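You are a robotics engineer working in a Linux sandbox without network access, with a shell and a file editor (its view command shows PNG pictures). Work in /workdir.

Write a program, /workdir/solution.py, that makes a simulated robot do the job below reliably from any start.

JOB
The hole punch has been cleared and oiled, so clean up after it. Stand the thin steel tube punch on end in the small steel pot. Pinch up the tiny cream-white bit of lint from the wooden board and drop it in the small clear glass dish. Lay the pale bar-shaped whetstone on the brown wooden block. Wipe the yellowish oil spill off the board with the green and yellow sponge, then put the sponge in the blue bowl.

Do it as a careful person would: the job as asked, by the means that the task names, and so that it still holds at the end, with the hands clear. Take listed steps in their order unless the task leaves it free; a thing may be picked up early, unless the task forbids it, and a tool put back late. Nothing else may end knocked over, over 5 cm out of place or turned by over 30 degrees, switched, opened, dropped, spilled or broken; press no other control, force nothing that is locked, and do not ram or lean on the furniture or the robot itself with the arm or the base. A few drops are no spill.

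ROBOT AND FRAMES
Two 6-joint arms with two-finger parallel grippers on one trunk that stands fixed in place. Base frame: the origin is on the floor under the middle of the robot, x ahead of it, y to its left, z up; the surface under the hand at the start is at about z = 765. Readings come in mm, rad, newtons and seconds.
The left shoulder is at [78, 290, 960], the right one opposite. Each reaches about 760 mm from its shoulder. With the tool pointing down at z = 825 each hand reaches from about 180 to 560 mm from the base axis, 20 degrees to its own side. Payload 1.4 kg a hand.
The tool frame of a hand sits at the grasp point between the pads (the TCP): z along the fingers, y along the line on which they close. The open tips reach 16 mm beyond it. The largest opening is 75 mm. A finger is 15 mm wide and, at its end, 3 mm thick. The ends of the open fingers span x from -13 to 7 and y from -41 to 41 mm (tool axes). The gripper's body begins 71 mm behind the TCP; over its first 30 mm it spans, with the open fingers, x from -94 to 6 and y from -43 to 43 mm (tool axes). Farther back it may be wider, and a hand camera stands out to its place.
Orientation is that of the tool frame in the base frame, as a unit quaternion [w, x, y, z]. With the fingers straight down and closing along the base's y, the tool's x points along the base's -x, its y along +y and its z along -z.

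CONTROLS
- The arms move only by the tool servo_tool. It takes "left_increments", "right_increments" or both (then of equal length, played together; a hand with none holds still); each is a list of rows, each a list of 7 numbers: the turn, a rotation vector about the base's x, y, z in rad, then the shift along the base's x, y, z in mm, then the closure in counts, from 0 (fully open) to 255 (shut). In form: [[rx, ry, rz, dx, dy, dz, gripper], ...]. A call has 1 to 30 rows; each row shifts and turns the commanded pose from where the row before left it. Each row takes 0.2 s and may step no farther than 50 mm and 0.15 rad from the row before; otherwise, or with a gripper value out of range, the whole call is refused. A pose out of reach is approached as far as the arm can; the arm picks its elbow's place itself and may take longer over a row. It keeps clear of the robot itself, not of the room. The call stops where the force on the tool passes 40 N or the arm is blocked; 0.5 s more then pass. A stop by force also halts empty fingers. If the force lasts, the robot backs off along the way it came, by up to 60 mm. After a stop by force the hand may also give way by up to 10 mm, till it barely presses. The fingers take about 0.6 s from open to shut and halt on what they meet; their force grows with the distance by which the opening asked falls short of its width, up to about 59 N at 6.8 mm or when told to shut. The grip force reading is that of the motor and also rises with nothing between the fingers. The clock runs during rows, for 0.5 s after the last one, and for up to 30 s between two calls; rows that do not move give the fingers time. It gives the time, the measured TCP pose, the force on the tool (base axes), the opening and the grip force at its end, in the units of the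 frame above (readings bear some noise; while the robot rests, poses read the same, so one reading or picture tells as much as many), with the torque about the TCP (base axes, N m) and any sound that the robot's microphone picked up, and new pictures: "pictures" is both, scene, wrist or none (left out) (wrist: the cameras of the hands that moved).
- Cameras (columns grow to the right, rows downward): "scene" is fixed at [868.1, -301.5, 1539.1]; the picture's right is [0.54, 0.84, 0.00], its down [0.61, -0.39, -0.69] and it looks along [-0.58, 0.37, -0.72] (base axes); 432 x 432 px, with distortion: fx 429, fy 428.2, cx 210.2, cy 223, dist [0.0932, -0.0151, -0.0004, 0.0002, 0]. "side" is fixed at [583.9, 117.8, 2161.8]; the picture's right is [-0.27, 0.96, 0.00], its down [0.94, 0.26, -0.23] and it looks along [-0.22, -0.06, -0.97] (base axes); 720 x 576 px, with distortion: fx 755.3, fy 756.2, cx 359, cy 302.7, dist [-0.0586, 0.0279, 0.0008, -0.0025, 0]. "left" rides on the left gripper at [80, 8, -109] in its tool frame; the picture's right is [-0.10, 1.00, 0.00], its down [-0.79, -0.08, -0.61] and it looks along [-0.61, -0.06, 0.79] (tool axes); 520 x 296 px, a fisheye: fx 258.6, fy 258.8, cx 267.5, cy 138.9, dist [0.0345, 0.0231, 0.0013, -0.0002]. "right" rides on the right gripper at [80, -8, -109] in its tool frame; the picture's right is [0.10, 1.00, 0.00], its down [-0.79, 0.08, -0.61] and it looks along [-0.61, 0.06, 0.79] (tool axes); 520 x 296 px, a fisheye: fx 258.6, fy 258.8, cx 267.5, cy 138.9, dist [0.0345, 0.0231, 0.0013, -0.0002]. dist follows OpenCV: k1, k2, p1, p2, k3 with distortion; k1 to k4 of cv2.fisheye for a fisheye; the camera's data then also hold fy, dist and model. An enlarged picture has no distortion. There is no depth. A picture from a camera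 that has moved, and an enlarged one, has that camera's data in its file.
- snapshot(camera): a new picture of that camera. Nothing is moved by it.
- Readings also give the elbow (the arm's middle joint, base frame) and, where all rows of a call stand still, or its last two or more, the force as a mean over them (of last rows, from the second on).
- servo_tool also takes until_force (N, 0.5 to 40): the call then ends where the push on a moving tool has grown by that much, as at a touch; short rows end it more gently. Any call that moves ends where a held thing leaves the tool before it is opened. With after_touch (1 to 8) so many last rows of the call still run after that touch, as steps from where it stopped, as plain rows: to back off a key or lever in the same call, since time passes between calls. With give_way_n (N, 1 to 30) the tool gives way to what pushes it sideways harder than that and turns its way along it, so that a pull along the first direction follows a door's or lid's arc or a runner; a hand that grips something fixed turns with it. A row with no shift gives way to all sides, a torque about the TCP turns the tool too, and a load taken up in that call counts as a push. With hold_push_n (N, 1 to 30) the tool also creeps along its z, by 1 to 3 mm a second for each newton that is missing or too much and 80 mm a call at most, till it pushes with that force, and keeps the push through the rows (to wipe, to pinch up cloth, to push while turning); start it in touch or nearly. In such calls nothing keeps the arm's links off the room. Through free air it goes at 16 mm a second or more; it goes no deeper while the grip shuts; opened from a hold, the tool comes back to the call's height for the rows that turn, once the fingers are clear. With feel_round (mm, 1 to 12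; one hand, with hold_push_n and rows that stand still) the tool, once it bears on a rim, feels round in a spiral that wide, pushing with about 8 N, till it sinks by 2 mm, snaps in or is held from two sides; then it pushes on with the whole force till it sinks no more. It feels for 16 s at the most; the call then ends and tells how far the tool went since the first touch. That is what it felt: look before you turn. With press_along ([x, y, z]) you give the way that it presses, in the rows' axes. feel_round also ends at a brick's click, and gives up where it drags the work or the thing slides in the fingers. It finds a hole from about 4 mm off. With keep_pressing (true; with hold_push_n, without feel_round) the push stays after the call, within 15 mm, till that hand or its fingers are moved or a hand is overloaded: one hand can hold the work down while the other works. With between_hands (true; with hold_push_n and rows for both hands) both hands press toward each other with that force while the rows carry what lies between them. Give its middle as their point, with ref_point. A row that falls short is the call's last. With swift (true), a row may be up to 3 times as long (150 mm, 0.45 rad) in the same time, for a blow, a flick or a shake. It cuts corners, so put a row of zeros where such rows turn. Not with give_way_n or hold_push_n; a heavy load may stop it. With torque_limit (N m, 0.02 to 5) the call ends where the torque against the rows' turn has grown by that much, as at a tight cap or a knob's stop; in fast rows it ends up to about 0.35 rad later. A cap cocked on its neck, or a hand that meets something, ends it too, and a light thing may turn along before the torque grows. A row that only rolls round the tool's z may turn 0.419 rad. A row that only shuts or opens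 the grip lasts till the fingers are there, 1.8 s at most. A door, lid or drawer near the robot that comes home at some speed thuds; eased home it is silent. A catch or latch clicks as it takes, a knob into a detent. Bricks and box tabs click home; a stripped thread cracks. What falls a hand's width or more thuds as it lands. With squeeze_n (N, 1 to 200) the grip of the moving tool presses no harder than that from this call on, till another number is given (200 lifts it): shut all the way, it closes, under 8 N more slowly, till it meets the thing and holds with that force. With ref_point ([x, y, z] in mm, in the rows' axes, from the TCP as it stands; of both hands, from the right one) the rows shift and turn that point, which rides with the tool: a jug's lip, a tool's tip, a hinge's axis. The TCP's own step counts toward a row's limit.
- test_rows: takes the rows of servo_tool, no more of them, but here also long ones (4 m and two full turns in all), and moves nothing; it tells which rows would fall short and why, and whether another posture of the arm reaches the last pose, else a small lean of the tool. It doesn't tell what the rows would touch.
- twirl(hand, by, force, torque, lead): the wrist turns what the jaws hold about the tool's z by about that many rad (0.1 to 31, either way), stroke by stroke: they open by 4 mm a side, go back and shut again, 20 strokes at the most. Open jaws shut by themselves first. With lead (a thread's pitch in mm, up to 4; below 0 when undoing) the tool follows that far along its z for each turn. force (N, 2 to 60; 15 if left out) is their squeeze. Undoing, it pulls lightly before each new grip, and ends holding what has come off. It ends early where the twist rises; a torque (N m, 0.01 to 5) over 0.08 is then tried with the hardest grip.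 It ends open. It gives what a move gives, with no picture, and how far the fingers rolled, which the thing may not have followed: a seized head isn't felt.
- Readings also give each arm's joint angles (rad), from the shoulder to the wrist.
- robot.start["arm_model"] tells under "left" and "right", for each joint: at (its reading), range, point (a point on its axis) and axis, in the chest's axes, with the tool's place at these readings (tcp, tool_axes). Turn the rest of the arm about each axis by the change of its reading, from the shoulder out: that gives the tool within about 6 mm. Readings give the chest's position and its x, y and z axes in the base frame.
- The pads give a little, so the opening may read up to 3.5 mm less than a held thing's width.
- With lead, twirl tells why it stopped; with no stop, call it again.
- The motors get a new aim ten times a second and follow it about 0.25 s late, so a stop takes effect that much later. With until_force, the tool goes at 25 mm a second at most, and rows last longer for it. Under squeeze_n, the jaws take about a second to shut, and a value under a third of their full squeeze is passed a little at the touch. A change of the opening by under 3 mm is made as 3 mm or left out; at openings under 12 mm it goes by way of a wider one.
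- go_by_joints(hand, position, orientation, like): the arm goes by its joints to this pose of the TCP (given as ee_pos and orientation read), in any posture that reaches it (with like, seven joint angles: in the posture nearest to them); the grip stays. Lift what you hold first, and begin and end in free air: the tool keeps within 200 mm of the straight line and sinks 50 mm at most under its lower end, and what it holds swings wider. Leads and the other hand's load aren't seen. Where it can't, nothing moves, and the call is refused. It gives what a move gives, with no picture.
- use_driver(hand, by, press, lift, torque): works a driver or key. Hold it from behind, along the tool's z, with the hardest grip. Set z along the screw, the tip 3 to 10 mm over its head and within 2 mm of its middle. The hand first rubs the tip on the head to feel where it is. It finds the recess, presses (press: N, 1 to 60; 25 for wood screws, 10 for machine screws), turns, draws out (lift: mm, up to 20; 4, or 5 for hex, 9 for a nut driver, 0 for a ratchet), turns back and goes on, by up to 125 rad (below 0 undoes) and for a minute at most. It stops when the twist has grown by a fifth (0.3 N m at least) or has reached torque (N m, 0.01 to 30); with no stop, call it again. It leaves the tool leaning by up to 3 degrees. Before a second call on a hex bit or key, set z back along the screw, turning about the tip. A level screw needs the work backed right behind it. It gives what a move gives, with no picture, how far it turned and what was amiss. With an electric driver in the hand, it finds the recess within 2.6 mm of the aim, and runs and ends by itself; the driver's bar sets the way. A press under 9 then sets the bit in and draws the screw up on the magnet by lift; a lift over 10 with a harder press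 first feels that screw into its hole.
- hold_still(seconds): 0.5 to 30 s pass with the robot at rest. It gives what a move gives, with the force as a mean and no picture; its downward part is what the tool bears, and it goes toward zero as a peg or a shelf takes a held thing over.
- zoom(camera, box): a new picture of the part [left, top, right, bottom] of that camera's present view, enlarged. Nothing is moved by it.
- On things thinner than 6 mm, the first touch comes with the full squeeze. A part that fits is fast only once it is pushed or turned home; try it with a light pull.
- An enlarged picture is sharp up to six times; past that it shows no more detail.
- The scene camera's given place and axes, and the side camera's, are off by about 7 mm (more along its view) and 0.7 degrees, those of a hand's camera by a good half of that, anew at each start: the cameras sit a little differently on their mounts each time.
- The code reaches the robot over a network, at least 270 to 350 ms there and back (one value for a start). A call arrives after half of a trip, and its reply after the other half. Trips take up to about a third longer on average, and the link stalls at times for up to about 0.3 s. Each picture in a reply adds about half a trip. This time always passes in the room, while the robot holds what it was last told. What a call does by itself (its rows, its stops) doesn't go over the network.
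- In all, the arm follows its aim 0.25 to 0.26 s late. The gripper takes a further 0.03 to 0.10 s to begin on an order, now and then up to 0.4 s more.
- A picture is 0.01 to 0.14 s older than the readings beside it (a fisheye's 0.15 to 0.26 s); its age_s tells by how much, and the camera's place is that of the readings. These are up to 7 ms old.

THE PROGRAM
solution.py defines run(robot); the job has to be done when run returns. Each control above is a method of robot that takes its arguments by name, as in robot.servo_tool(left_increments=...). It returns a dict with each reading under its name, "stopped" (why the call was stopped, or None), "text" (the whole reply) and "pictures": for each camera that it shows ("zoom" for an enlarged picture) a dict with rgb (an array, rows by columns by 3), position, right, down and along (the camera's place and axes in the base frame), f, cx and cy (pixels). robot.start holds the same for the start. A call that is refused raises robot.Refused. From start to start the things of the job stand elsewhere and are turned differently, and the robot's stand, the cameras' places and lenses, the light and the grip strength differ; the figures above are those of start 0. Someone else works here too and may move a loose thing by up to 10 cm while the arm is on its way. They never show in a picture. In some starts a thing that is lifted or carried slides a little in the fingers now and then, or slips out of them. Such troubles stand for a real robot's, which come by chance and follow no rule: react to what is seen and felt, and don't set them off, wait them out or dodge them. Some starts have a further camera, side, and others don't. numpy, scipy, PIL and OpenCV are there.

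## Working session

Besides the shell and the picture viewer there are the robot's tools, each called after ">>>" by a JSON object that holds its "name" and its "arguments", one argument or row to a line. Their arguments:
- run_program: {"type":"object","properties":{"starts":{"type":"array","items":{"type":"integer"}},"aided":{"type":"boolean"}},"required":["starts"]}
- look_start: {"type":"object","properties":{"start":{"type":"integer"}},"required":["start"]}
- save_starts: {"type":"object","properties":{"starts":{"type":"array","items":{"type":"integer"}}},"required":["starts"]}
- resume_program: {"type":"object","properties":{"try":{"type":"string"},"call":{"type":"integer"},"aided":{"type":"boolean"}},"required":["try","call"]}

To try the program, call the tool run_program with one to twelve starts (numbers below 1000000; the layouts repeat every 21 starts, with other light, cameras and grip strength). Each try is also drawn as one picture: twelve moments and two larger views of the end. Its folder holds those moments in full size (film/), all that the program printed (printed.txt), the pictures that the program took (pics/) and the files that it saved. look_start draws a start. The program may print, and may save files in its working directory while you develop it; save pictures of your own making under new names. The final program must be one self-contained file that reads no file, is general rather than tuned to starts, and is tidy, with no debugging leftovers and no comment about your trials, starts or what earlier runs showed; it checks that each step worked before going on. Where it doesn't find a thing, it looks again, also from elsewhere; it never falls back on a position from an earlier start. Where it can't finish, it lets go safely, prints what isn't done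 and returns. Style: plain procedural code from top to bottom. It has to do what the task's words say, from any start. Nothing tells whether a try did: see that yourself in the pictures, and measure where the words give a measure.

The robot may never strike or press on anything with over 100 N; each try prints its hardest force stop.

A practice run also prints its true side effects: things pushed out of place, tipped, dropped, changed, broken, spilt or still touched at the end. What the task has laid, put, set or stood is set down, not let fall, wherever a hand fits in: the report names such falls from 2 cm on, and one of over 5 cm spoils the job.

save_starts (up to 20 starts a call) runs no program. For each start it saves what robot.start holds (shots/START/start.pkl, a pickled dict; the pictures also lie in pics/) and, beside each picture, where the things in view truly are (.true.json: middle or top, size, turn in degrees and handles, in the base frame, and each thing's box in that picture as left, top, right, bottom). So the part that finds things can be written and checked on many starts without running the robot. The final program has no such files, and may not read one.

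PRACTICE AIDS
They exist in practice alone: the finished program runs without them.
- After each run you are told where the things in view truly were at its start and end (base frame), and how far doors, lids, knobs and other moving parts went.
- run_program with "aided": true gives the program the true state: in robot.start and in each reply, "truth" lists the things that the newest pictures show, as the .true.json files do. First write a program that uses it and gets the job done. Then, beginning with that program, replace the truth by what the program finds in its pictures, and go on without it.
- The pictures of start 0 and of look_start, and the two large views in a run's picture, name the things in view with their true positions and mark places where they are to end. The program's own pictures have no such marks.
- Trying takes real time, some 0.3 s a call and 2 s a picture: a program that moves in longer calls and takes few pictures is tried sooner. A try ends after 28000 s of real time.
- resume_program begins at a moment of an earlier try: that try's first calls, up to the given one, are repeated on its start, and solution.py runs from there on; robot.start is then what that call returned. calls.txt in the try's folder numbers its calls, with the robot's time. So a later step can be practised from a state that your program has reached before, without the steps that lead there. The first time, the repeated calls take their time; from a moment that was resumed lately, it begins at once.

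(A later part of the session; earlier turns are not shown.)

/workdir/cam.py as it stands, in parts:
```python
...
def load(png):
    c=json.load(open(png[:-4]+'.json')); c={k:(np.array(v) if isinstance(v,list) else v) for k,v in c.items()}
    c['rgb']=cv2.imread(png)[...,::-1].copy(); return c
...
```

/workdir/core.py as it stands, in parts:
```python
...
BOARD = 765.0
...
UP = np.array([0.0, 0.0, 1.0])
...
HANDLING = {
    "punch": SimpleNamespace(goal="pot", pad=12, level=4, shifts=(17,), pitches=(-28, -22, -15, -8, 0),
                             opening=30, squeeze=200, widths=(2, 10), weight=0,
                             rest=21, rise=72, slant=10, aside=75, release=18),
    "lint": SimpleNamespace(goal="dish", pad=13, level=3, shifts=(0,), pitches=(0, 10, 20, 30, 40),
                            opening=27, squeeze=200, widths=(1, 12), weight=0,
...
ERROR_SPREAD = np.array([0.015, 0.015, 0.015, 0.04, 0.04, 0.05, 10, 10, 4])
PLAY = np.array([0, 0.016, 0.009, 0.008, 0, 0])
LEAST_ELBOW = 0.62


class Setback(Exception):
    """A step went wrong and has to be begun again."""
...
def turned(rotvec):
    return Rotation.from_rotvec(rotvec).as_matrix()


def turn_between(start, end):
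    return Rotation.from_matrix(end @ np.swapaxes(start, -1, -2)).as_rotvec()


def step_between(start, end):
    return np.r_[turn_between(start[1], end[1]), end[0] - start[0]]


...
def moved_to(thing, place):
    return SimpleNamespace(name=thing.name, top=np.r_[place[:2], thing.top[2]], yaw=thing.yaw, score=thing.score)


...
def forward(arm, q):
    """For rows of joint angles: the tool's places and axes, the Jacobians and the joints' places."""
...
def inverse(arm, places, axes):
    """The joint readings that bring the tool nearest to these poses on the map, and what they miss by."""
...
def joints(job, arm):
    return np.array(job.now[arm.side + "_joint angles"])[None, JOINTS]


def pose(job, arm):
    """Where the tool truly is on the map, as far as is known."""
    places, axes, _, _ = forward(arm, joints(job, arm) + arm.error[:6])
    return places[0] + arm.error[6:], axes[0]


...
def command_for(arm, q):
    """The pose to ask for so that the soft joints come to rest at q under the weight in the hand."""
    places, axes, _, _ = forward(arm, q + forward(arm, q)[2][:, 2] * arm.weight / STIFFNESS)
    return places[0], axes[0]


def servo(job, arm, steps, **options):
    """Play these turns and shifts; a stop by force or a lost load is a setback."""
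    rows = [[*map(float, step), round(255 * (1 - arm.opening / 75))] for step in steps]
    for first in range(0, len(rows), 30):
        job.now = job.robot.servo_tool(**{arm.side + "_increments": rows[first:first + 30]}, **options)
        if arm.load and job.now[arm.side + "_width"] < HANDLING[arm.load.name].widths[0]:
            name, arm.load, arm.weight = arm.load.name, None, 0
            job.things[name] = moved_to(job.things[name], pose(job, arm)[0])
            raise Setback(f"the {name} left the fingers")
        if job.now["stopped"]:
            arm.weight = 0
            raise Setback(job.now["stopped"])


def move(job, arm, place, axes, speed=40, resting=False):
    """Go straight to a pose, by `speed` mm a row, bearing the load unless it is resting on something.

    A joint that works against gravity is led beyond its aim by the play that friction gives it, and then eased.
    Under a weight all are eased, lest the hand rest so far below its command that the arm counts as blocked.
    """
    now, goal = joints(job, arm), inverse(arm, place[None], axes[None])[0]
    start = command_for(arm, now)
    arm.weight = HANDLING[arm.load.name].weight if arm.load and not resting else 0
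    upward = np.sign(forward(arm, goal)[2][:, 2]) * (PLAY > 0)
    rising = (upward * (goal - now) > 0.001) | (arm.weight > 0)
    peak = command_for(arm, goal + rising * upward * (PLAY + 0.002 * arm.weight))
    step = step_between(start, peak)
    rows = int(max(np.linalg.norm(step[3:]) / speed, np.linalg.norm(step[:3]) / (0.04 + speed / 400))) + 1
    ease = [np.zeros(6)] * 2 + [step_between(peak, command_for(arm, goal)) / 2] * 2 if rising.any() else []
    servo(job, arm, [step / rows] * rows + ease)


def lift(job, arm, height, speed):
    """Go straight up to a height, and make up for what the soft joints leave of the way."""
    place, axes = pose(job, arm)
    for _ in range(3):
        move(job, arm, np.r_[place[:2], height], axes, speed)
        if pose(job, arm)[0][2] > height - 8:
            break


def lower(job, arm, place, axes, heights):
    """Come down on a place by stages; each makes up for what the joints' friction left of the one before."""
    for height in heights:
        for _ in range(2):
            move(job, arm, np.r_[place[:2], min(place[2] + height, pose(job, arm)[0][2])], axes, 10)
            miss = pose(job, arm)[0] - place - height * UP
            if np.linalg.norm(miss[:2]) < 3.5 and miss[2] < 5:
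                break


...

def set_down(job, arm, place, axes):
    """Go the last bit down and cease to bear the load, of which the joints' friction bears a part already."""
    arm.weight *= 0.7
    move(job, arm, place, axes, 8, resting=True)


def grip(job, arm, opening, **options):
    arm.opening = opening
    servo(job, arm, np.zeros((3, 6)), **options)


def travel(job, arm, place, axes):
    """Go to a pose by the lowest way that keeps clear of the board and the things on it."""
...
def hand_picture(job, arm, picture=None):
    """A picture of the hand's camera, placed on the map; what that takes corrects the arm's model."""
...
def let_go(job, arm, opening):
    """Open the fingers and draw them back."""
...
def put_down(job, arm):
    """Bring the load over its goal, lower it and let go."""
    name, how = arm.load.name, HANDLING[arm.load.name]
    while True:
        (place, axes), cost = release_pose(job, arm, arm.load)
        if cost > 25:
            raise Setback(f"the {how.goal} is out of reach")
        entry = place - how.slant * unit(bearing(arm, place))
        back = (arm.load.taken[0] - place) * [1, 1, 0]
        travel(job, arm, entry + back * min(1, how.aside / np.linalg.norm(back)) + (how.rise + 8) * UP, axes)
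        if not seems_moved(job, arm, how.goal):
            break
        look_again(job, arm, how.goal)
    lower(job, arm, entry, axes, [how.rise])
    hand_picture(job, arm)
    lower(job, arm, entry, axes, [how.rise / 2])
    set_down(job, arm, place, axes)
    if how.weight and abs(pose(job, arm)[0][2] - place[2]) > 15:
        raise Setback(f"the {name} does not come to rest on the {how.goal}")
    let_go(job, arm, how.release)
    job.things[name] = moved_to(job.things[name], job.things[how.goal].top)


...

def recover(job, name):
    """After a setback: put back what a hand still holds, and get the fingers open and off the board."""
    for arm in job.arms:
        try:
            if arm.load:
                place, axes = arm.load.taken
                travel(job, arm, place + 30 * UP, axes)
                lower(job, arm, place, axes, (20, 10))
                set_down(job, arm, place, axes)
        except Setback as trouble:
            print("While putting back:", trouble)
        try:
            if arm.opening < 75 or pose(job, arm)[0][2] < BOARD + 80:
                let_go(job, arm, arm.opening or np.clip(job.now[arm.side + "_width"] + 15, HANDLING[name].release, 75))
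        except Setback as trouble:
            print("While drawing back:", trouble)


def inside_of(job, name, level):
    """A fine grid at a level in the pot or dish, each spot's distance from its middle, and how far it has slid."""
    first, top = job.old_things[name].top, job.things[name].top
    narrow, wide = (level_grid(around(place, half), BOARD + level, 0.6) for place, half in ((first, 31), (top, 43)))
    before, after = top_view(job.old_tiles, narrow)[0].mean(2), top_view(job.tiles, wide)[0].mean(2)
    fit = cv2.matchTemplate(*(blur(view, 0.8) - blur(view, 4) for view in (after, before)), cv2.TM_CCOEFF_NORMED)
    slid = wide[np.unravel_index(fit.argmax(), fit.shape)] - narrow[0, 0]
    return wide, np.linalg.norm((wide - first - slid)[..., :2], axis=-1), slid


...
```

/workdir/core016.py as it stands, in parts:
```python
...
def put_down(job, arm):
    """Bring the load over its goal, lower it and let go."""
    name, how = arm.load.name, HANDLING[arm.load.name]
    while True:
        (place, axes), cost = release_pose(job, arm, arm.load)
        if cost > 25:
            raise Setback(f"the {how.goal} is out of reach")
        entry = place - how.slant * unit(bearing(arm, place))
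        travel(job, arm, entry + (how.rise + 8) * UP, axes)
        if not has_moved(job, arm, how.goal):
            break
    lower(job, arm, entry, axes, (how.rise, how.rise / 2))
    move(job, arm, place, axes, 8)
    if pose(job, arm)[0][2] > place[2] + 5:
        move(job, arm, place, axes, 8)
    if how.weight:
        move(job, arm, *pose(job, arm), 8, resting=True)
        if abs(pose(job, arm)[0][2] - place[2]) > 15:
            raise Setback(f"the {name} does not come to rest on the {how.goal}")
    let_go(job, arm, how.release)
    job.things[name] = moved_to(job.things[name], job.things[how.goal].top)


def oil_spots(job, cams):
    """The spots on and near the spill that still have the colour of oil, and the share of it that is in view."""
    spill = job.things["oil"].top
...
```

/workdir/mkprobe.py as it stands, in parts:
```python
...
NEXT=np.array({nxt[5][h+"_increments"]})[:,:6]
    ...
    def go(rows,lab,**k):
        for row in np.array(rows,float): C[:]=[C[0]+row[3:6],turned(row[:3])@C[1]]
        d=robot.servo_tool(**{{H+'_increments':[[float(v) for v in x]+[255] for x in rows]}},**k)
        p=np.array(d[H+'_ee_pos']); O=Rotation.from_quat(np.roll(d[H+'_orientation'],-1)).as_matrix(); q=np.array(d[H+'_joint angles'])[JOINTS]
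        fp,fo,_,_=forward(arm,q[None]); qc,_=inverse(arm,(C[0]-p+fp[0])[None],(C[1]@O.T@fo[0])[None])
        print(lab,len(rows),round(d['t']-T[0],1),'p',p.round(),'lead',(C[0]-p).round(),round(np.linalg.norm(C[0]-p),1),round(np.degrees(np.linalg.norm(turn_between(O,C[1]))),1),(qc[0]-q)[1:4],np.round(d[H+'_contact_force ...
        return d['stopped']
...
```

```bash
cd /workdir; python - <<'E'
s=open('core.py').read()
s=s.replace('''PLAY = np.array([0, 0.016, 0.009, 0.008, 0, 0])
''','''PLAY = np.array([0, 0.016, 0.009, 0.008, 0, 0])
PLAY_PER_NEWTON = np.array([0, 0.002, 0.0015, 0.005, 0, 0])
''')
old=s[s.index('    peak = command_for(arm, goal + rising'):s.index('def lift(')]
new='''    peak = command_for(arm, goal + rising * upward * (PLAY + PLAY_PER_NEWTON * arm.weight))
    step, ease = step_between(start, peak), step_between(peak, command_for(arm, goal))
    rows = int(max(np.linalg.norm(step[3:]) / speed, np.linalg.norm(step[:3]) / (0.04 + speed / 400))) + 1
    pause = [np.zeros(6)] * 2
    ending = pause + [ease / 6] * 6 + pause if arm.weight else pause + [ease] if rising.any() else []
    servo(job, arm, [step / rows] * rows + ending)


'''
s=s.replace(old,new)
s=s.replace("Under a weight all are eased, lest the hand rest so far below its command that the arm counts as blocked.","Under a weight all are eased, and gently, lest the hand hang so far below its command that it counts as blocked.")
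open('core.py','w').write(s)
E
cat > b1.txt <<'E'
class _R:
    def servo_tool(s,**k):
        rows=np.array(k[H+'_increments'])[:,:6]
        go(rows,'  '); return LAST[0]
arm.limits[2,0]=LEAST_ELBOW; arm.opening=0; arm.weight=6.5; arm.load=SimpleNamespace(name='stone')
job=SimpleNamespace(robot=_R(),now=robot.start)
p0,R0=pose(job,arm)
for d in ([0,0,-14],[0,0,10],[0,0,40],[0,0,15],[0,0,12],[0,75,20],[-10,200,20],[0,75,20],[0,0,10],[0,0,0],[0,0,-8],[3,0,-8],[0,0,30],[0,0,0]):
    R1=turned([0,0,-d[1]/330])@R0
    move(job,arm,p0+d,R1,18 if abs(d[1])>50 else 10); p,R=pose(job,arm); print('      ',d,'err',(p-p0-d).round(),round(np.degrees(np.linalg.norm(turn_between(R1,R))),1))
E
sed -i 's/        return d\[.stopped.\]/        LAST[:]=[d]; return d["stopped"]/; s/^Z=\[0\]\*6/Z=[0]*6; LAST=[]/' mkprobe.py; python mkprobe.py 023_start93 85 b1.txt; tail -12 solution.py | cut -c1-100
```

```text
        LAST[:]=[d]; return d["stopped"]
    class _R:
        def servo_tool(s,**k):
            rows=np.array(k[H+'_increments'])[:,:6]
            go(rows,'  '); return LAST[0]
    arm.limits[2,0]=LEAST_ELBOW; arm.opening=0; arm.weight=6.5; arm.load=SimpleNamespace(name='stone
    job=SimpleNamespace(robot=_R(),now=robot.start)
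    p0,R0=pose(job,arm)
    for d in ([0,0,-14],[0,0,10],[0,0,40],[0,0,15],[0,0,12],[0,75,20],[-10,200,20],[0,75,20],[0,0,10
        R1=turned([0,0,-d[1]/330])@R0
        move(job,arm,p0+d,R1,18 if abs(d[1])>50 else 10); p,R=pose(job,arm); print('      ',d,'err',
    
```

>>> {"name": "resume_program", "arguments": {
  "try": "023_start93",
  "call": 85
}}

```text
start 93: the program crashed; ended at 204 s after 7 calls; force stops 1, the hardest at 40 N; side effects: whetstone is still touched; sponge was laid on the spill, not wiped over it; picture: runs/026_start93/film.png
truly, at the start (base frame, mm): fine hole punch middle [368.0, -290.0, 768.0], turned 64.0 degrees; tool pot middle [611.0, -233.0, 793.0], turned -69.0 degrees; glass dish middle [500.0, -37.0, 774.0], turned -90.0 degrees; whetstone middle [599.0, 80.0, 788.0], turned 0.0 degrees; burnishing block middle [613.0, -115.0, 776.0], turned -144.0 degrees; sponge middle [352.0, 279.0, 781.0]; water bowl middle [598.0, 275.0, 793.0], turned -159.0 degrees; cobbler's hammer middle [501.0, -448.0, 778.0], turned 46.0 degrees; looped strap middle [604.0, -332.0, 774.0], its own corners [[254.0, -258.0, 761.0], [485.0, -631.0, 791.0], [766.0, -377.0, 765.0], [755.0, -215.0, 766.0]], 96% lying open
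truly, at the end (base frame, mm): fine hole punch middle [632.0, -239.0, 808.0], turned -39.0 degrees; tool pot middle [611.0, -233.0, 793.0], turned -69.0 degrees; glass dish middle [500.0, -37.0, 774.0], turned -90.0 degrees; whetstone middle [574.0, 43.0, 790.0], turned -10.0 degrees; burnishing block middle [613.0, -115.0, 776.0], turned -144.0 degrees; sponge middle [352.0, 279.0, 781.0]; water bowl middle [598.0, 275.0, 793.0], turned -159.0 degrees; short skewer middle [750.0, 0.0, 766.0], turned -90.0 degrees; leather scrap middle [740.0, 160.0, 766.0], turned -90.0 degrees; oily skewer middle [720.0, -100.0, 766.0], turned -90.0 degrees; spark wheel middle [716.0, 213.0, 770.0], turned to -0.0 degrees (shut 0.0, open 360.0); gas lever middle [710.0, 219.0, 770.0], slid to -0.0 (shut 0.0, open 3.0); lighter middle [720.0, 250.0, 770.0], turned -90.0 degrees; leather strap middle [895.0, 99.0, 762.0], its own corners [[786.0, 492.0, 765.0], [925.0, -306.0, 761.0], [947.0, -16.0, 761.0], [881.0, 289.0, 761.0]], 100% lying open; leather strap middle [908.0, 58.0, 764.0], its own corners [[839.0, 55.0, 770.0], [835.0, 9.0, 772.0], [927.0, -383.0, 766.0], [998.0, 494.0, 766.0]], 100% lying open; leather strap middle [900.0, -58.0, 769.0], its own corners [[833.0, 301.0, 793.0], [943.0, -486.0, 761.0], [962.0, -154.0, 767.0], [948.0, -88.0, 769.0]], 100% lying open
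truly, parts that move: spark wheel turns from 0 (shut) to 360 (open) degrees: -0 at the start, -0 to -0 on the way, -0 at the end; gas lever slides from 0 (shut) to 3 (open) mm: -0 at the start, -0 to -0 on the way, -0 at the end
   13 179.2 p [ 610. -106.  856.] lead [16.  7. 37.] 40.6 7.4 [-0.028 -0.005 -0.095] [-1. -0. -3.] 
       [0, 0, -14] err [1. 0. 2.] 0.3
   17 4.2 p [ 608. -106.  875.] lead [17.  6. 40.] 44.0 7.7 [-0.032 -0.01  -0.09 ] [-3. -0. -4.] 
       [0, 0, 10] err [-2. -0. -4.] 0.4
   18 4.6 p [ 609. -108.  907.] lead [16.  7. 43.] 46.9 8.3 [-0.037 -0.008 -0.1  ] [-3. -0. -5.] 
       [0, 0, 40] err [-1. -1. -1.] 0.4
   12 3.3 p [ 613. -105.  887.] lead [14.  7. 40.] 42.9 7.5 [-0.036 -0.003 -0.091] [-2. -1. -3.] 
       [0, 0, 15] err [3. 0. 3.] 0.7
   14 3.6 p [ 610. -105.  880.] lead [15.  6. 39.] 42.6 7.5 [-0.035 -0.003 -0.092] [ 1.  0. -4.] 
       [0, 0, 12] err [0. 1. 0.] 0.1
   16 4.2 p [607. -31. 886.] lead [15.  8. 44.] 47.3 7.7 [-0.037 -0.012 -0.086] [-8. -5. -5.] 
       [0, 75, 20] err [-2. -1. -2.] 1.9
   18 5.1 p [585.  77. 838.] lead [-10. -11. -12.] 18.8 5.1 [-0.039  0.098  0.013] [-2. -3. -1.] stopped in row 18 (right hand): the force on the tool passed
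Traceback (most recent call last):
  File "solution.py", line 1066, in run
    move(job,arm,p0+d,R1,18 if abs(d[1])>50 else 10); p,R=pose(job,arm); print('      ',d,'err',(p-p0-d).round(),round(np.degrees(np.linalg.norm(turn_between(R1,R))),1))
    ~~~~^^^^^^^^^^^^^^^^^^^^^^^^^^^^^^^^^^^^^^^^^^^^
  File "solution.py", line 477, in move
    servo(job, arm, [step / rows] * rows + ending)
    ~~~~~^^^^^^^^^^^^^^^^^^^^^^^^^^^^^^^^^^^^^^^^^
  File "solution.py", line 458, in servo
    raise Setback(job.now["stopped"])
<run_path>.Setback: stopped in row 18 (right hand): the force on the tool passed its limit at 40 N (the readings are from after the stop); the commanded pose is now the measured one
```

View /workdir/runs/026_start93/film.png

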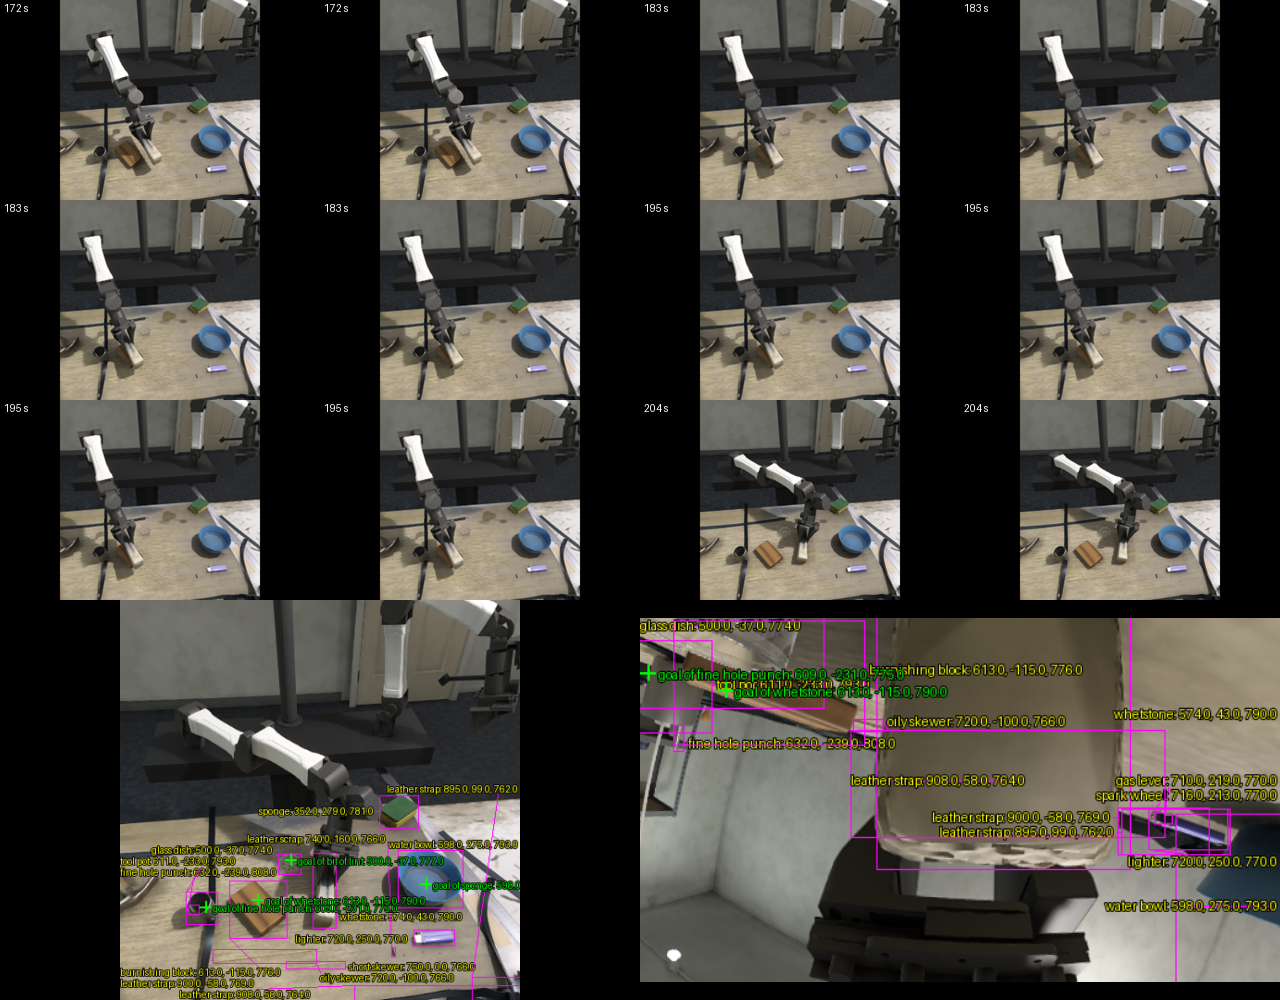

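```bash
cd /workdir; cat > b1.txt <<'E'
class _R:
    def servo_tool(s,**k):
        rows=np.array(k[H+'_increments'])[:,:6]
        go(rows,'  '); return LAST[0]
arm.limits[2,0]=LEAST_ELBOW; arm.opening=0; arm.weight=6.5; arm.load=SimpleNamespace(name='stone')
job=SimpleNamespace(robot=_R(),now=robot.start)
go([Z],'start')
p0,R0=pose(job,arm)
R1=turned(NEXT.sum(0)[:3])@R0; p1=p0+NEXT.sum(0)[3:]
for per in ([0,.002,.0015,.005,0,0],[0,.003,.002,.008,0,0],[0,.001,.001,.008,0,0]):
    PLAY_PER_NEWTON[:]=per; print(per)
    for p,Rr,d in ((p1,R1,0),(p1,R1,-14),(p1,R1,-14),(p1,R1,15),(p1,R1,0),(p0,R0,0)):
        try: move(job,arm,p+d*UP,Rr,10)
        except Setback: return
        pp,R=pose(job,arm); print('      ',d,'err',(pp-p-d*UP).round(),round(np.degrees(np.linalg.norm(turn_between(Rr,R))),1),joints(job,arm)[0,2].round(2))
E
python mkprobe.py 023_start102 130 b1.txt
```

```text
(no output)
```

>>> {"name": "resume_program", "arguments": {
  "try": "023_start102",
  "call": 130
}}

```text
start 102: the program ran to its end; ended at 289 s after 4 calls; force stops 0; side effects: whetstone is still touched; sponge was laid on the spill, not wiped over it; picture: runs/027_start102/film.png
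truly, at the start (base frame, mm): fine hole punch middle [368.0, -240.0, 768.0], turned 64.0 degrees; tool pot middle [511.0, -217.0, 790.0], turned -17.0 degrees; glass dish middle [500.0, 13.0, 774.0], turned -90.0 degrees; whetstone middle [599.0, 130.0, 788.0], turned 0.0 degrees; burnishing block middle [636.0, -95.0, 776.0], turned -9.0 degrees; sponge middle [326.0, 261.0, 781.0]; water bowl middle [570.0, 236.0, 793.0], turned -178.0 degrees
truly, at the end (base frame, mm): fine hole punch middle [518.0, -214.0, 808.0], turned -109.0 degrees; tool pot middle [511.0, -217.0, 790.0], turned -17.0 degrees; glass dish middle [500.0, 13.0, 774.0], turned -90.0 degrees; whetstone middle [622.0, -88.0, 810.0], turned -37.0 degrees; burnishing block middle [636.0, -95.0, 776.0], turned -8.0 degrees; sponge middle [326.0, 261.0, 781.0]; water bowl middle [570.0, 237.0, 793.0], turned -178.0 degrees; oily skewer middle [720.0, -50.0, 766.0], turned -90.0 degrees; short skewer middle [750.0, 50.0, 766.0], turned -90.0 degrees; looped strap middle [608.0, -283.0, 773.0], its own corners [[258.0, -203.0, 762.0], [485.0, -581.0, 791.0], [766.0, -327.0, 765.0], [765.0, -163.0, 766.0]], 96% lying open; stitched belt middle [411.0, -467.0, 774.0], its own corners [[395.0, 21.0, 766.0], [348.0, -966.0, 767.0], [463.0, -741.0, 779.0], [420.0, -312.0, 766.0]], 100% lying open; cobbler's hammer middle [501.0, -398.0, 778.0], turned 46.0 degrees; leather strap middle [931.0, -82.0, 775.0], its own corners [[905.0, 591.0, 765.0], [894.0, -632.0, 780.0], [987.0, -98.0, 768.0], [984.0, -7.0, 774.0]], 100% lying open; leather strap middle [929.0, -52.0, 763.0], its own corners [[954.0, 398.0, 764.0], [859.0, -486.0, 761.0], [931.0, -374.0, 763.0], [971.0, 396.0, 763.0]], 100% lying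 open; leather scrap middle [740.0, 210.0, 766.0], turned -90.0 degrees; leather strap middle [940.0, -77.0, 777.0], its own corners [[898.0, 366.0, 779.0], [926.0, -758.0, 770.0], [984.0, -519.0, 777.0], [965.0, 604.0, 768.0]], 100% lying open
start 1 276.1 p [607. -27. 878.] lead [ 19. -13.  42.] 47.8 8.0 [-0.014 -0.04  -0.084] [-0.  0. -4.] 
[0, 0.002, 0.0015, 0.005, 0, 0]
   20 4.9 p [ 619. -100.  874.] lead [ 17. -14.  53.] 57.7 8.7 [-0.024 -0.048 -0.08 ] [-9.  6. -4.] 
       0 err [-2. -1. -5.] 1.0 0.93
   14 3.7 p [ 620. -100.  868.] lead [ 18. -13.  51.] 55.5 8.8 [-0.016 -0.05  -0.087] [-9.  6. -4.] 
       -14 err [-1. -1.  4.] 0.4 0.96
   14 4.2 p [613. -95. 846.] lead [ 26. -18.  69.] 75.7 12.1 [-0.033 -0.049 -0.13 ] [-1.  0.  0.] stopped in row 14 (left hand): the arm was blocked; the comm
```

```bash
cd /workdir; cat > b1.txt <<'E'
go([Z],'start')
n=NEXT.sum(0)
OPT=dict(give_way_n=30)
if go([n/8]*8+[Z]*2,'over',**OPT): return
for i in range(5):
    if go([[0.006,0.012,0,0,0,6]]*2+[Z]*2,'up',**OPT): return
for i in range(5):
    if go([[-0.006,-0.012,0,0,0,-4]]*2+[Z]*2,'dn',**OPT): return
go([Z],'plain')
E
sed -i 's/0.006,0.012,0,0,0,6/-0.006,-0.012,0,0,0,6/; s/\[-0.006,-0.012,0,0,0,-4\]/[0.006,0.012,0,0,0,-4]/' b1.txt; cat b1.txt; python mkprobe.py 023_start102 130 b1.txt
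```

```text
go([Z],'start')
n=NEXT.sum(0)
OPT=dict(give_way_n=30)
if go([n/8]*8+[Z]*2,'over',**OPT): return
for i in range(5):
    if go([[-0.006,-0.012,0,0,0,6]]*2+[Z]*2,'up',**OPT): return
for i in range(5):
    if go([[0.006,0.012,0,0,0,-4]]*2+[Z]*2,'dn',**OPT): return
go([Z],'plain')
```

>>> {"name": "resume_program", "arguments": {
  "try": "023_start102",
  "call": 130
}}

```text
start 102: the program ran to its end; ended at 281 s after 3 calls; force stops 0; side effects: whetstone is still touched; sponge was laid on the spill, not wiped over it; picture: runs/028_start102/film.png
truly, at the start (base frame, mm): fine hole punch middle [368.0, -240.0, 768.0], turned 64.0 degrees; tool pot middle [511.0, -217.0, 790.0], turned -17.0 degrees; glass dish middle [500.0, 13.0, 774.0], turned -90.0 degrees; whetstone middle [599.0, 130.0, 788.0], turned 0.0 degrees; burnishing block middle [636.0, -95.0, 776.0], turned -9.0 degrees; sponge middle [326.0, 261.0, 781.0]; water bowl middle [570.0, 236.0, 793.0], turned -178.0 degrees
truly, at the end (base frame, mm): fine hole punch middle [518.0, -214.0, 808.0], turned -109.0 degrees; tool pot middle [511.0, -217.0, 790.0], turned -17.0 degrees; bit of lint middle [503.0, 12.0, 773.0], turned -78.0 degrees; glass dish middle [500.0, 13.0, 774.0], turned -90.0 degrees; whetstone middle [616.0, -83.0, 810.0], turned -37.0 degrees; burnishing block middle [636.0, -95.0, 776.0], turned -9.0 degrees; sponge middle [326.0, 261.0, 781.0]; water bowl middle [570.0, 237.0, 793.0], turned -178.0 degrees; oily skewer middle [720.0, -50.0, 766.0], turned -90.0 degrees; short skewer middle [750.0, 50.0, 766.0], turned -90.0 degrees; looped strap middle [608.0, -283.0, 773.0], its own corners [[258.0, -203.0, 762.0], [485.0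, -581.0, 791.0], [766.0, -327.0, 765.0], [765.0, -163.0, 766.0]], 96% lying open; stitched belt middle [411.0, -467.0, 774.0], its own corners [[395.0, 21.0, 766.0], [348.0, -966.0, 767.0], [463.0, -741.0, 779.0], [420.0, -312.0, 766.0]], 100% lying open; cobbler's hammer middle [501.0, -398.0, 778.0], turned 46.0 degrees; leather strap middle [900.0, -8.0, 769.0], its own corners [[833.0, 351.0, 793.0], [943.0, -436.0, 761.0], [962.0, -104.0, 767.0], [948.0, -38.0, 769.0]], 100% lying open; leather scrap middle [740.0, 210.0, 766.0], turned -90.0 degrees; leather strap middle [931.0, -82.0, 775.0], its own corners [[905.0, 591.0, 765.0], [894.0, -632.0, 780.0], [987.0, -98.0, 768.0], [984.0, -7.0, 774.0]], 100% lying open
start 1 276.1 p [606. -27. 878.] lead [ 19. -13.  43.] 48.5 7.9 [-0.013 -0.045 -0.079] [-3.  2. -4.] 
over 10 2.9 p [620. -98. 870.] lead [ 19. -15.  51.] 56.5 8.8 [-0.011 -0.062 -0.079] [-5.  3. -5.] 
up 4 2.1 p [608. -90. 844.] lead [ 31. -23.  89.] 97.0 15.2 [-0.053 -0.052 -0.161] [ 0.  0. -1.] stopped in row 4 (left hand): the arm was blocked; the comma
```

```bash
cd /workdir; python - <<'E'
s=open('core.py').read()
old=s[s.index('def servo('):s.index('def lower(')]
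new='''def overshoot(arm, q):
    """How far beyond q each joint has to be led to rise there against gravity and friction."""
    return np.sign(forward(arm, q)[2][:, 2]) * (PLAY + PLAY_PER_NEWTON * arm.weight)


def rows_between(start, end, speed):
    """Equal turns and shifts from one pose to another, by `speed` mm a row unless that would take long."""
    step = step_between(start, end)
    turn, shift = np.linalg.norm(step[:3]), np.linalg.norm(step[3:])
    rows = int(max(min(max(shift / speed, turn / (0.04 + speed / 400)), 19), shift / 45, turn / 0.14)) + 1
    return [step / rows] * rows


def servo(job, arm, steps, **options):
    """Play these turns and shifts. A lost load is a setback, and so is a stop, unless the arm has merely sagged."""
    rows = [[*map(float, step), round(255 * (1 - arm.opening / 75))] for step in steps]
    for first in range(0, len(rows), 30):
        job.now = job.robot.servo_tool(**{arm.side + "_increments": rows[first:first + 30]}, **options)
        if arm.load and job.now[arm.side + "_width"] < HANDLING[arm.load.name].widths[0]:
            name, arm.load, arm.weight = arm.load.name, None, 0
            job.things[name] = moved_to(job.things[name], pose(job, arm)[0])
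            raise Setback(f"the {name} left the fingers")
        if job.now["stopped"] and arm.weight and "blocked" in job.now["stopped"]:
            return
        if job.now["stopped"]:
            arm.weight = 0
            raise Setback(job.now["stopped"])


def move(job, arm, place, axes, speed=40):
    """Go straight to a pose.

    A joint that works against gravity is led beyond its aim and then eased. Under a weight all of them are, and
    gently: a hand that is left hanging far below its command counts as blocked, and then sags.
    """
    now, goal = joints(job, arm), inverse(arm, place[None], axes[None])[0]
    start = command_for(arm, now)
    arm.weight = HANDLING[arm.load.name].weight if arm.load else 0
    beyond = overshoot(arm, goal)
    beyond *= (np.sign(beyond) * (goal - now) > 0.001) | (arm.weight > 0)
    peak = command_for(arm, goal + beyond)
    ease, pause = step_between(peak, command_for(arm, goal)), [np.zeros(6)] * 2
    ending = pause + [ease / 6] * 6 + pause if arm.weight else pause + [ease] if beyond.any() else []
    servo(job, arm, rows_between(start, peak, speed) + ending)


def lift(job, arm, height, speed):
    """Go straight up to a height, and make up for what the soft joints leave of the way."""
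    place, axes = pose(job, arm)
    for _ in range(3):
        sag = 30 if arm.weight and job.now["stopped"] else 0
        move(job, arm, np.r_[place[:2], height + sag], axes, speed)
        if pose(job, arm)[0][2] > height - 8:
            break


'''
s=s.replace(old,new)
old=s[s.index('def set_down('):s.index('def grip(')]
new='''def lay_down(job, arm, place, axes, rise):
    """Take the load over its place and down, and cease to bear it, without a halt in which the arm could sag."""
    start, start_axes = pose(job, arm)
    places = np.array([np.r_[start[:2], max(start[2], place[2] + rise)], place + rise * UP, place - 3 * UP, place])
    q = inverse(arm, places, np.array([start_axes, axes, axes, axes]))[0]
    q[:2] += overshoot(arm, q[:2])
    arm.weight *= 0.7  # the joints' friction bears the rest
    poses = [command_for(arm, angles[None]) for angles in (joints(job, arm)[0], *q[:3])]
    arm.weight = 0
    poses.append(command_for(arm, q[3:]))
    legs = zip(poses, poses[1:], (16, 14, 9, 10))
    servo(job, arm, [row for start, end, speed in legs for row in rows_between(start, end, speed)])


'''
s=s.replace(old,new)
old=s[s.index('    lower(job, arm, entry, axes, [how.rise])\n'):s.index('    let_go(job, arm, how.release)\n    job.things')]
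new='''    if how.weight:
        lay_down(job, arm, place, axes, how.rise)
        if abs(pose(job, arm)[0][2] - place[2]) > 15:
            raise Setback(f"the {name} does not come to rest on the {how.goal}")
    else:
        lower(job, arm, entry, axes, [how.rise])
        hand_picture(job, arm)
        lower(job, arm, entry, axes, [how.rise / 2])
        move(job, arm, place, axes, 8)
'''
s=s.replace(old,new)
old=s[s.index('def recover('):s.index('def inside_of(')]
new='''def put_back(job, arm):
    """Bring the load down where it was taken or, if there is no getting there, where the hand is."""
    place, axes = arm.load.taken
    for last_resort in (False, False, True):
        try:
            if last_resort:
                place = np.r_[pose(job, arm)[0][:2], place[2]]
            else:
                travel(job, arm, place + 30 * UP, axes)
            return lay_down(job, arm, place, axes, 20)
        except Setback as trouble:
            print("While putting back:", trouble)
            if not arm.load:
                return


def recover(job, name):
    """After a setback: put back what a hand still holds, and get the fingers open and off the board."""
    for arm in job.arms:
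        if arm.load:
            put_back(job, arm)
        try:
            if arm.opening < 75 or pose(job, arm)[0][2] < BOARD + 80:
                width = job.now[arm.side + "_width"]
                let_go(job, arm, arm.opening or np.clip(width + 15, HANDLING[name].release, 75))
        except Setback as trouble:
            print("While drawing back:", trouble)


'''
s=s.replace(old,new)
open('core.py','w').write(s)
E
grep -n "set_down\|resting" core.py
cat > b1.txt <<'E'
class _R:
    def servo_tool(s,**k):
        rows=np.array(k[H+'_increments'])[:,:6]
        go(rows,'  '); return LAST[0]
arm.limits[2,0]=LEAST_ELBOW; arm.opening=0; arm.weight=6.5; arm.load=SimpleNamespace(name='stone')
job=SimpleNamespace(robot=_R(),now=robot.start)
p0,R0=pose(job,arm)
R1=turned(NEXT.sum(0)[:3])@R0; p1=p0+NEXT.sum(0)[3:]-[0,0,30]
lay_down(job,arm,p1,R1,28)
pp,R=pose(job,arm); print(p1,'err',(pp-p1).round(),round(np.degrees(np.linalg.norm(turn_between(R1,R))),1),joints(job,arm)[0,2].round(2))
print([t for t in job.now['truth'] if 'whet' in t['name']])
let_go(job,arm,50)
E
python mkprobe.py 023_start102 130 b1.txt
```

```text
(no output)
```

>>> {"name": "resume_program", "arguments": {
  "try": "023_start102",
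  "call": 130,
  "aided": true
}}

```text
start 102: the program ran to its end; ended at 285 s after 3 calls; force stops 0; side effects: whetstone is still touched; sponge was laid on the spill, not wiped over it; picture: runs/029_start102/film.png
truly, at the start (base frame, mm): fine hole punch middle [368.0, -240.0, 768.0], turned 64.0 degrees; tool pot middle [511.0, -217.0, 790.0], turned -17.0 degrees; glass dish middle [500.0, 13.0, 774.0], turned -90.0 degrees; whetstone middle [599.0, 130.0, 788.0], turned 0.0 degrees; burnishing block middle [636.0, -95.0, 776.0], turned -9.0 degrees; sponge middle [326.0, 261.0, 781.0]; water bowl middle [570.0, 236.0, 793.0], turned -178.0 degrees
truly, at the end (base frame, mm): fine hole punch middle [518.0, -214.0, 808.0], turned -109.0 degrees; tool pot middle [511.0, -217.0, 790.0], turned -17.0 degrees; bit of lint middle [503.0, 12.0, 773.0], turned -78.0 degrees; glass dish middle [500.0, 13.0, 774.0], turned -90.0 degrees; whetstone middle [586.0, -65.0, 817.0], turned -38.0 degrees; burnishing block middle [636.0, -95.0, 776.0], turned -9.0 degrees; sponge middle [326.0, 261.0, 781.0]; water bowl middle [570.0, 237.0, 793.0], turned -178.0 degrees; oily skewer middle [720.0, -50.0, 766.0], turned -90.0 degrees; short skewer middle [750.0, 50.0, 766.0], turned -90.0 degrees; looped strap middle [608.0, -283.0, 773.0], its own corners [[258.0, -203.0, 762.0], [485.0, -581.0, 791.0], [766.0, -327.0, 765.0], [765.0, -163.0, 766.0]], 96% lying open; stitched belt middle [411.0, -467.0, 774.0], its own corners [[395.0, 21.0, 766.0], [348.0, -966.0, 767.0], [463.0, -741.0, 779.0], [420.0, -312.0, 766.0]], 100% lying open; cobbler's hammer middle [501.0, -398.0, 778.0], turned 46.0 degrees; leather scrap middle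 [740.0, 210.0, 766.0], turned -90.0 degrees; leather strap middle [900.0, -8.0, 769.0], its own corners [[833.0, 351.0, 793.0], [943.0, -436.0, 761.0], [962.0, -104.0, 767.0], [948.0, -38.0, 769.0]], 100% lying open; leather strap middle [929.0, -52.0, 763.0], its own corners [[954.0, 398.0, 764.0], [859.0, -486.0, 761.0], [931.0, -374.0, 763.0], [971.0, 396.0, 763.0]], 100% lying open
   23 280.5 p [ 621. -103.  848.] lead [ 0.  0. -6.] 6.4 0.9 [ 0.018 -0.021  0.017] [ 3. -2. -1.] 
[ 619.743 -100.078  848.137] err [ 2. -2. -0.] 0.7 0.96
[{'name': 'whetstone', 'centre': [630.0, -94.0, 810.0], 'size': [199.0, 40.0, 45.0], 'yaw': -37.0, 'tilt': 1, 'foot_top_z': [787.0, 833.0]}]
   3 1.5 p [ 621. -102.  848.] lead [ 0.  0. -6.] 5.9 0.7 [ 0.017 -0.017  0.011] [ 3. -2.  0.] 
   8 2.4 p [581. -73. 856.] lead [ 9. -6. 28.] 30.1 3.7 [-0.024 -0.024 -0.016] [ 7. -6. -3.]
```

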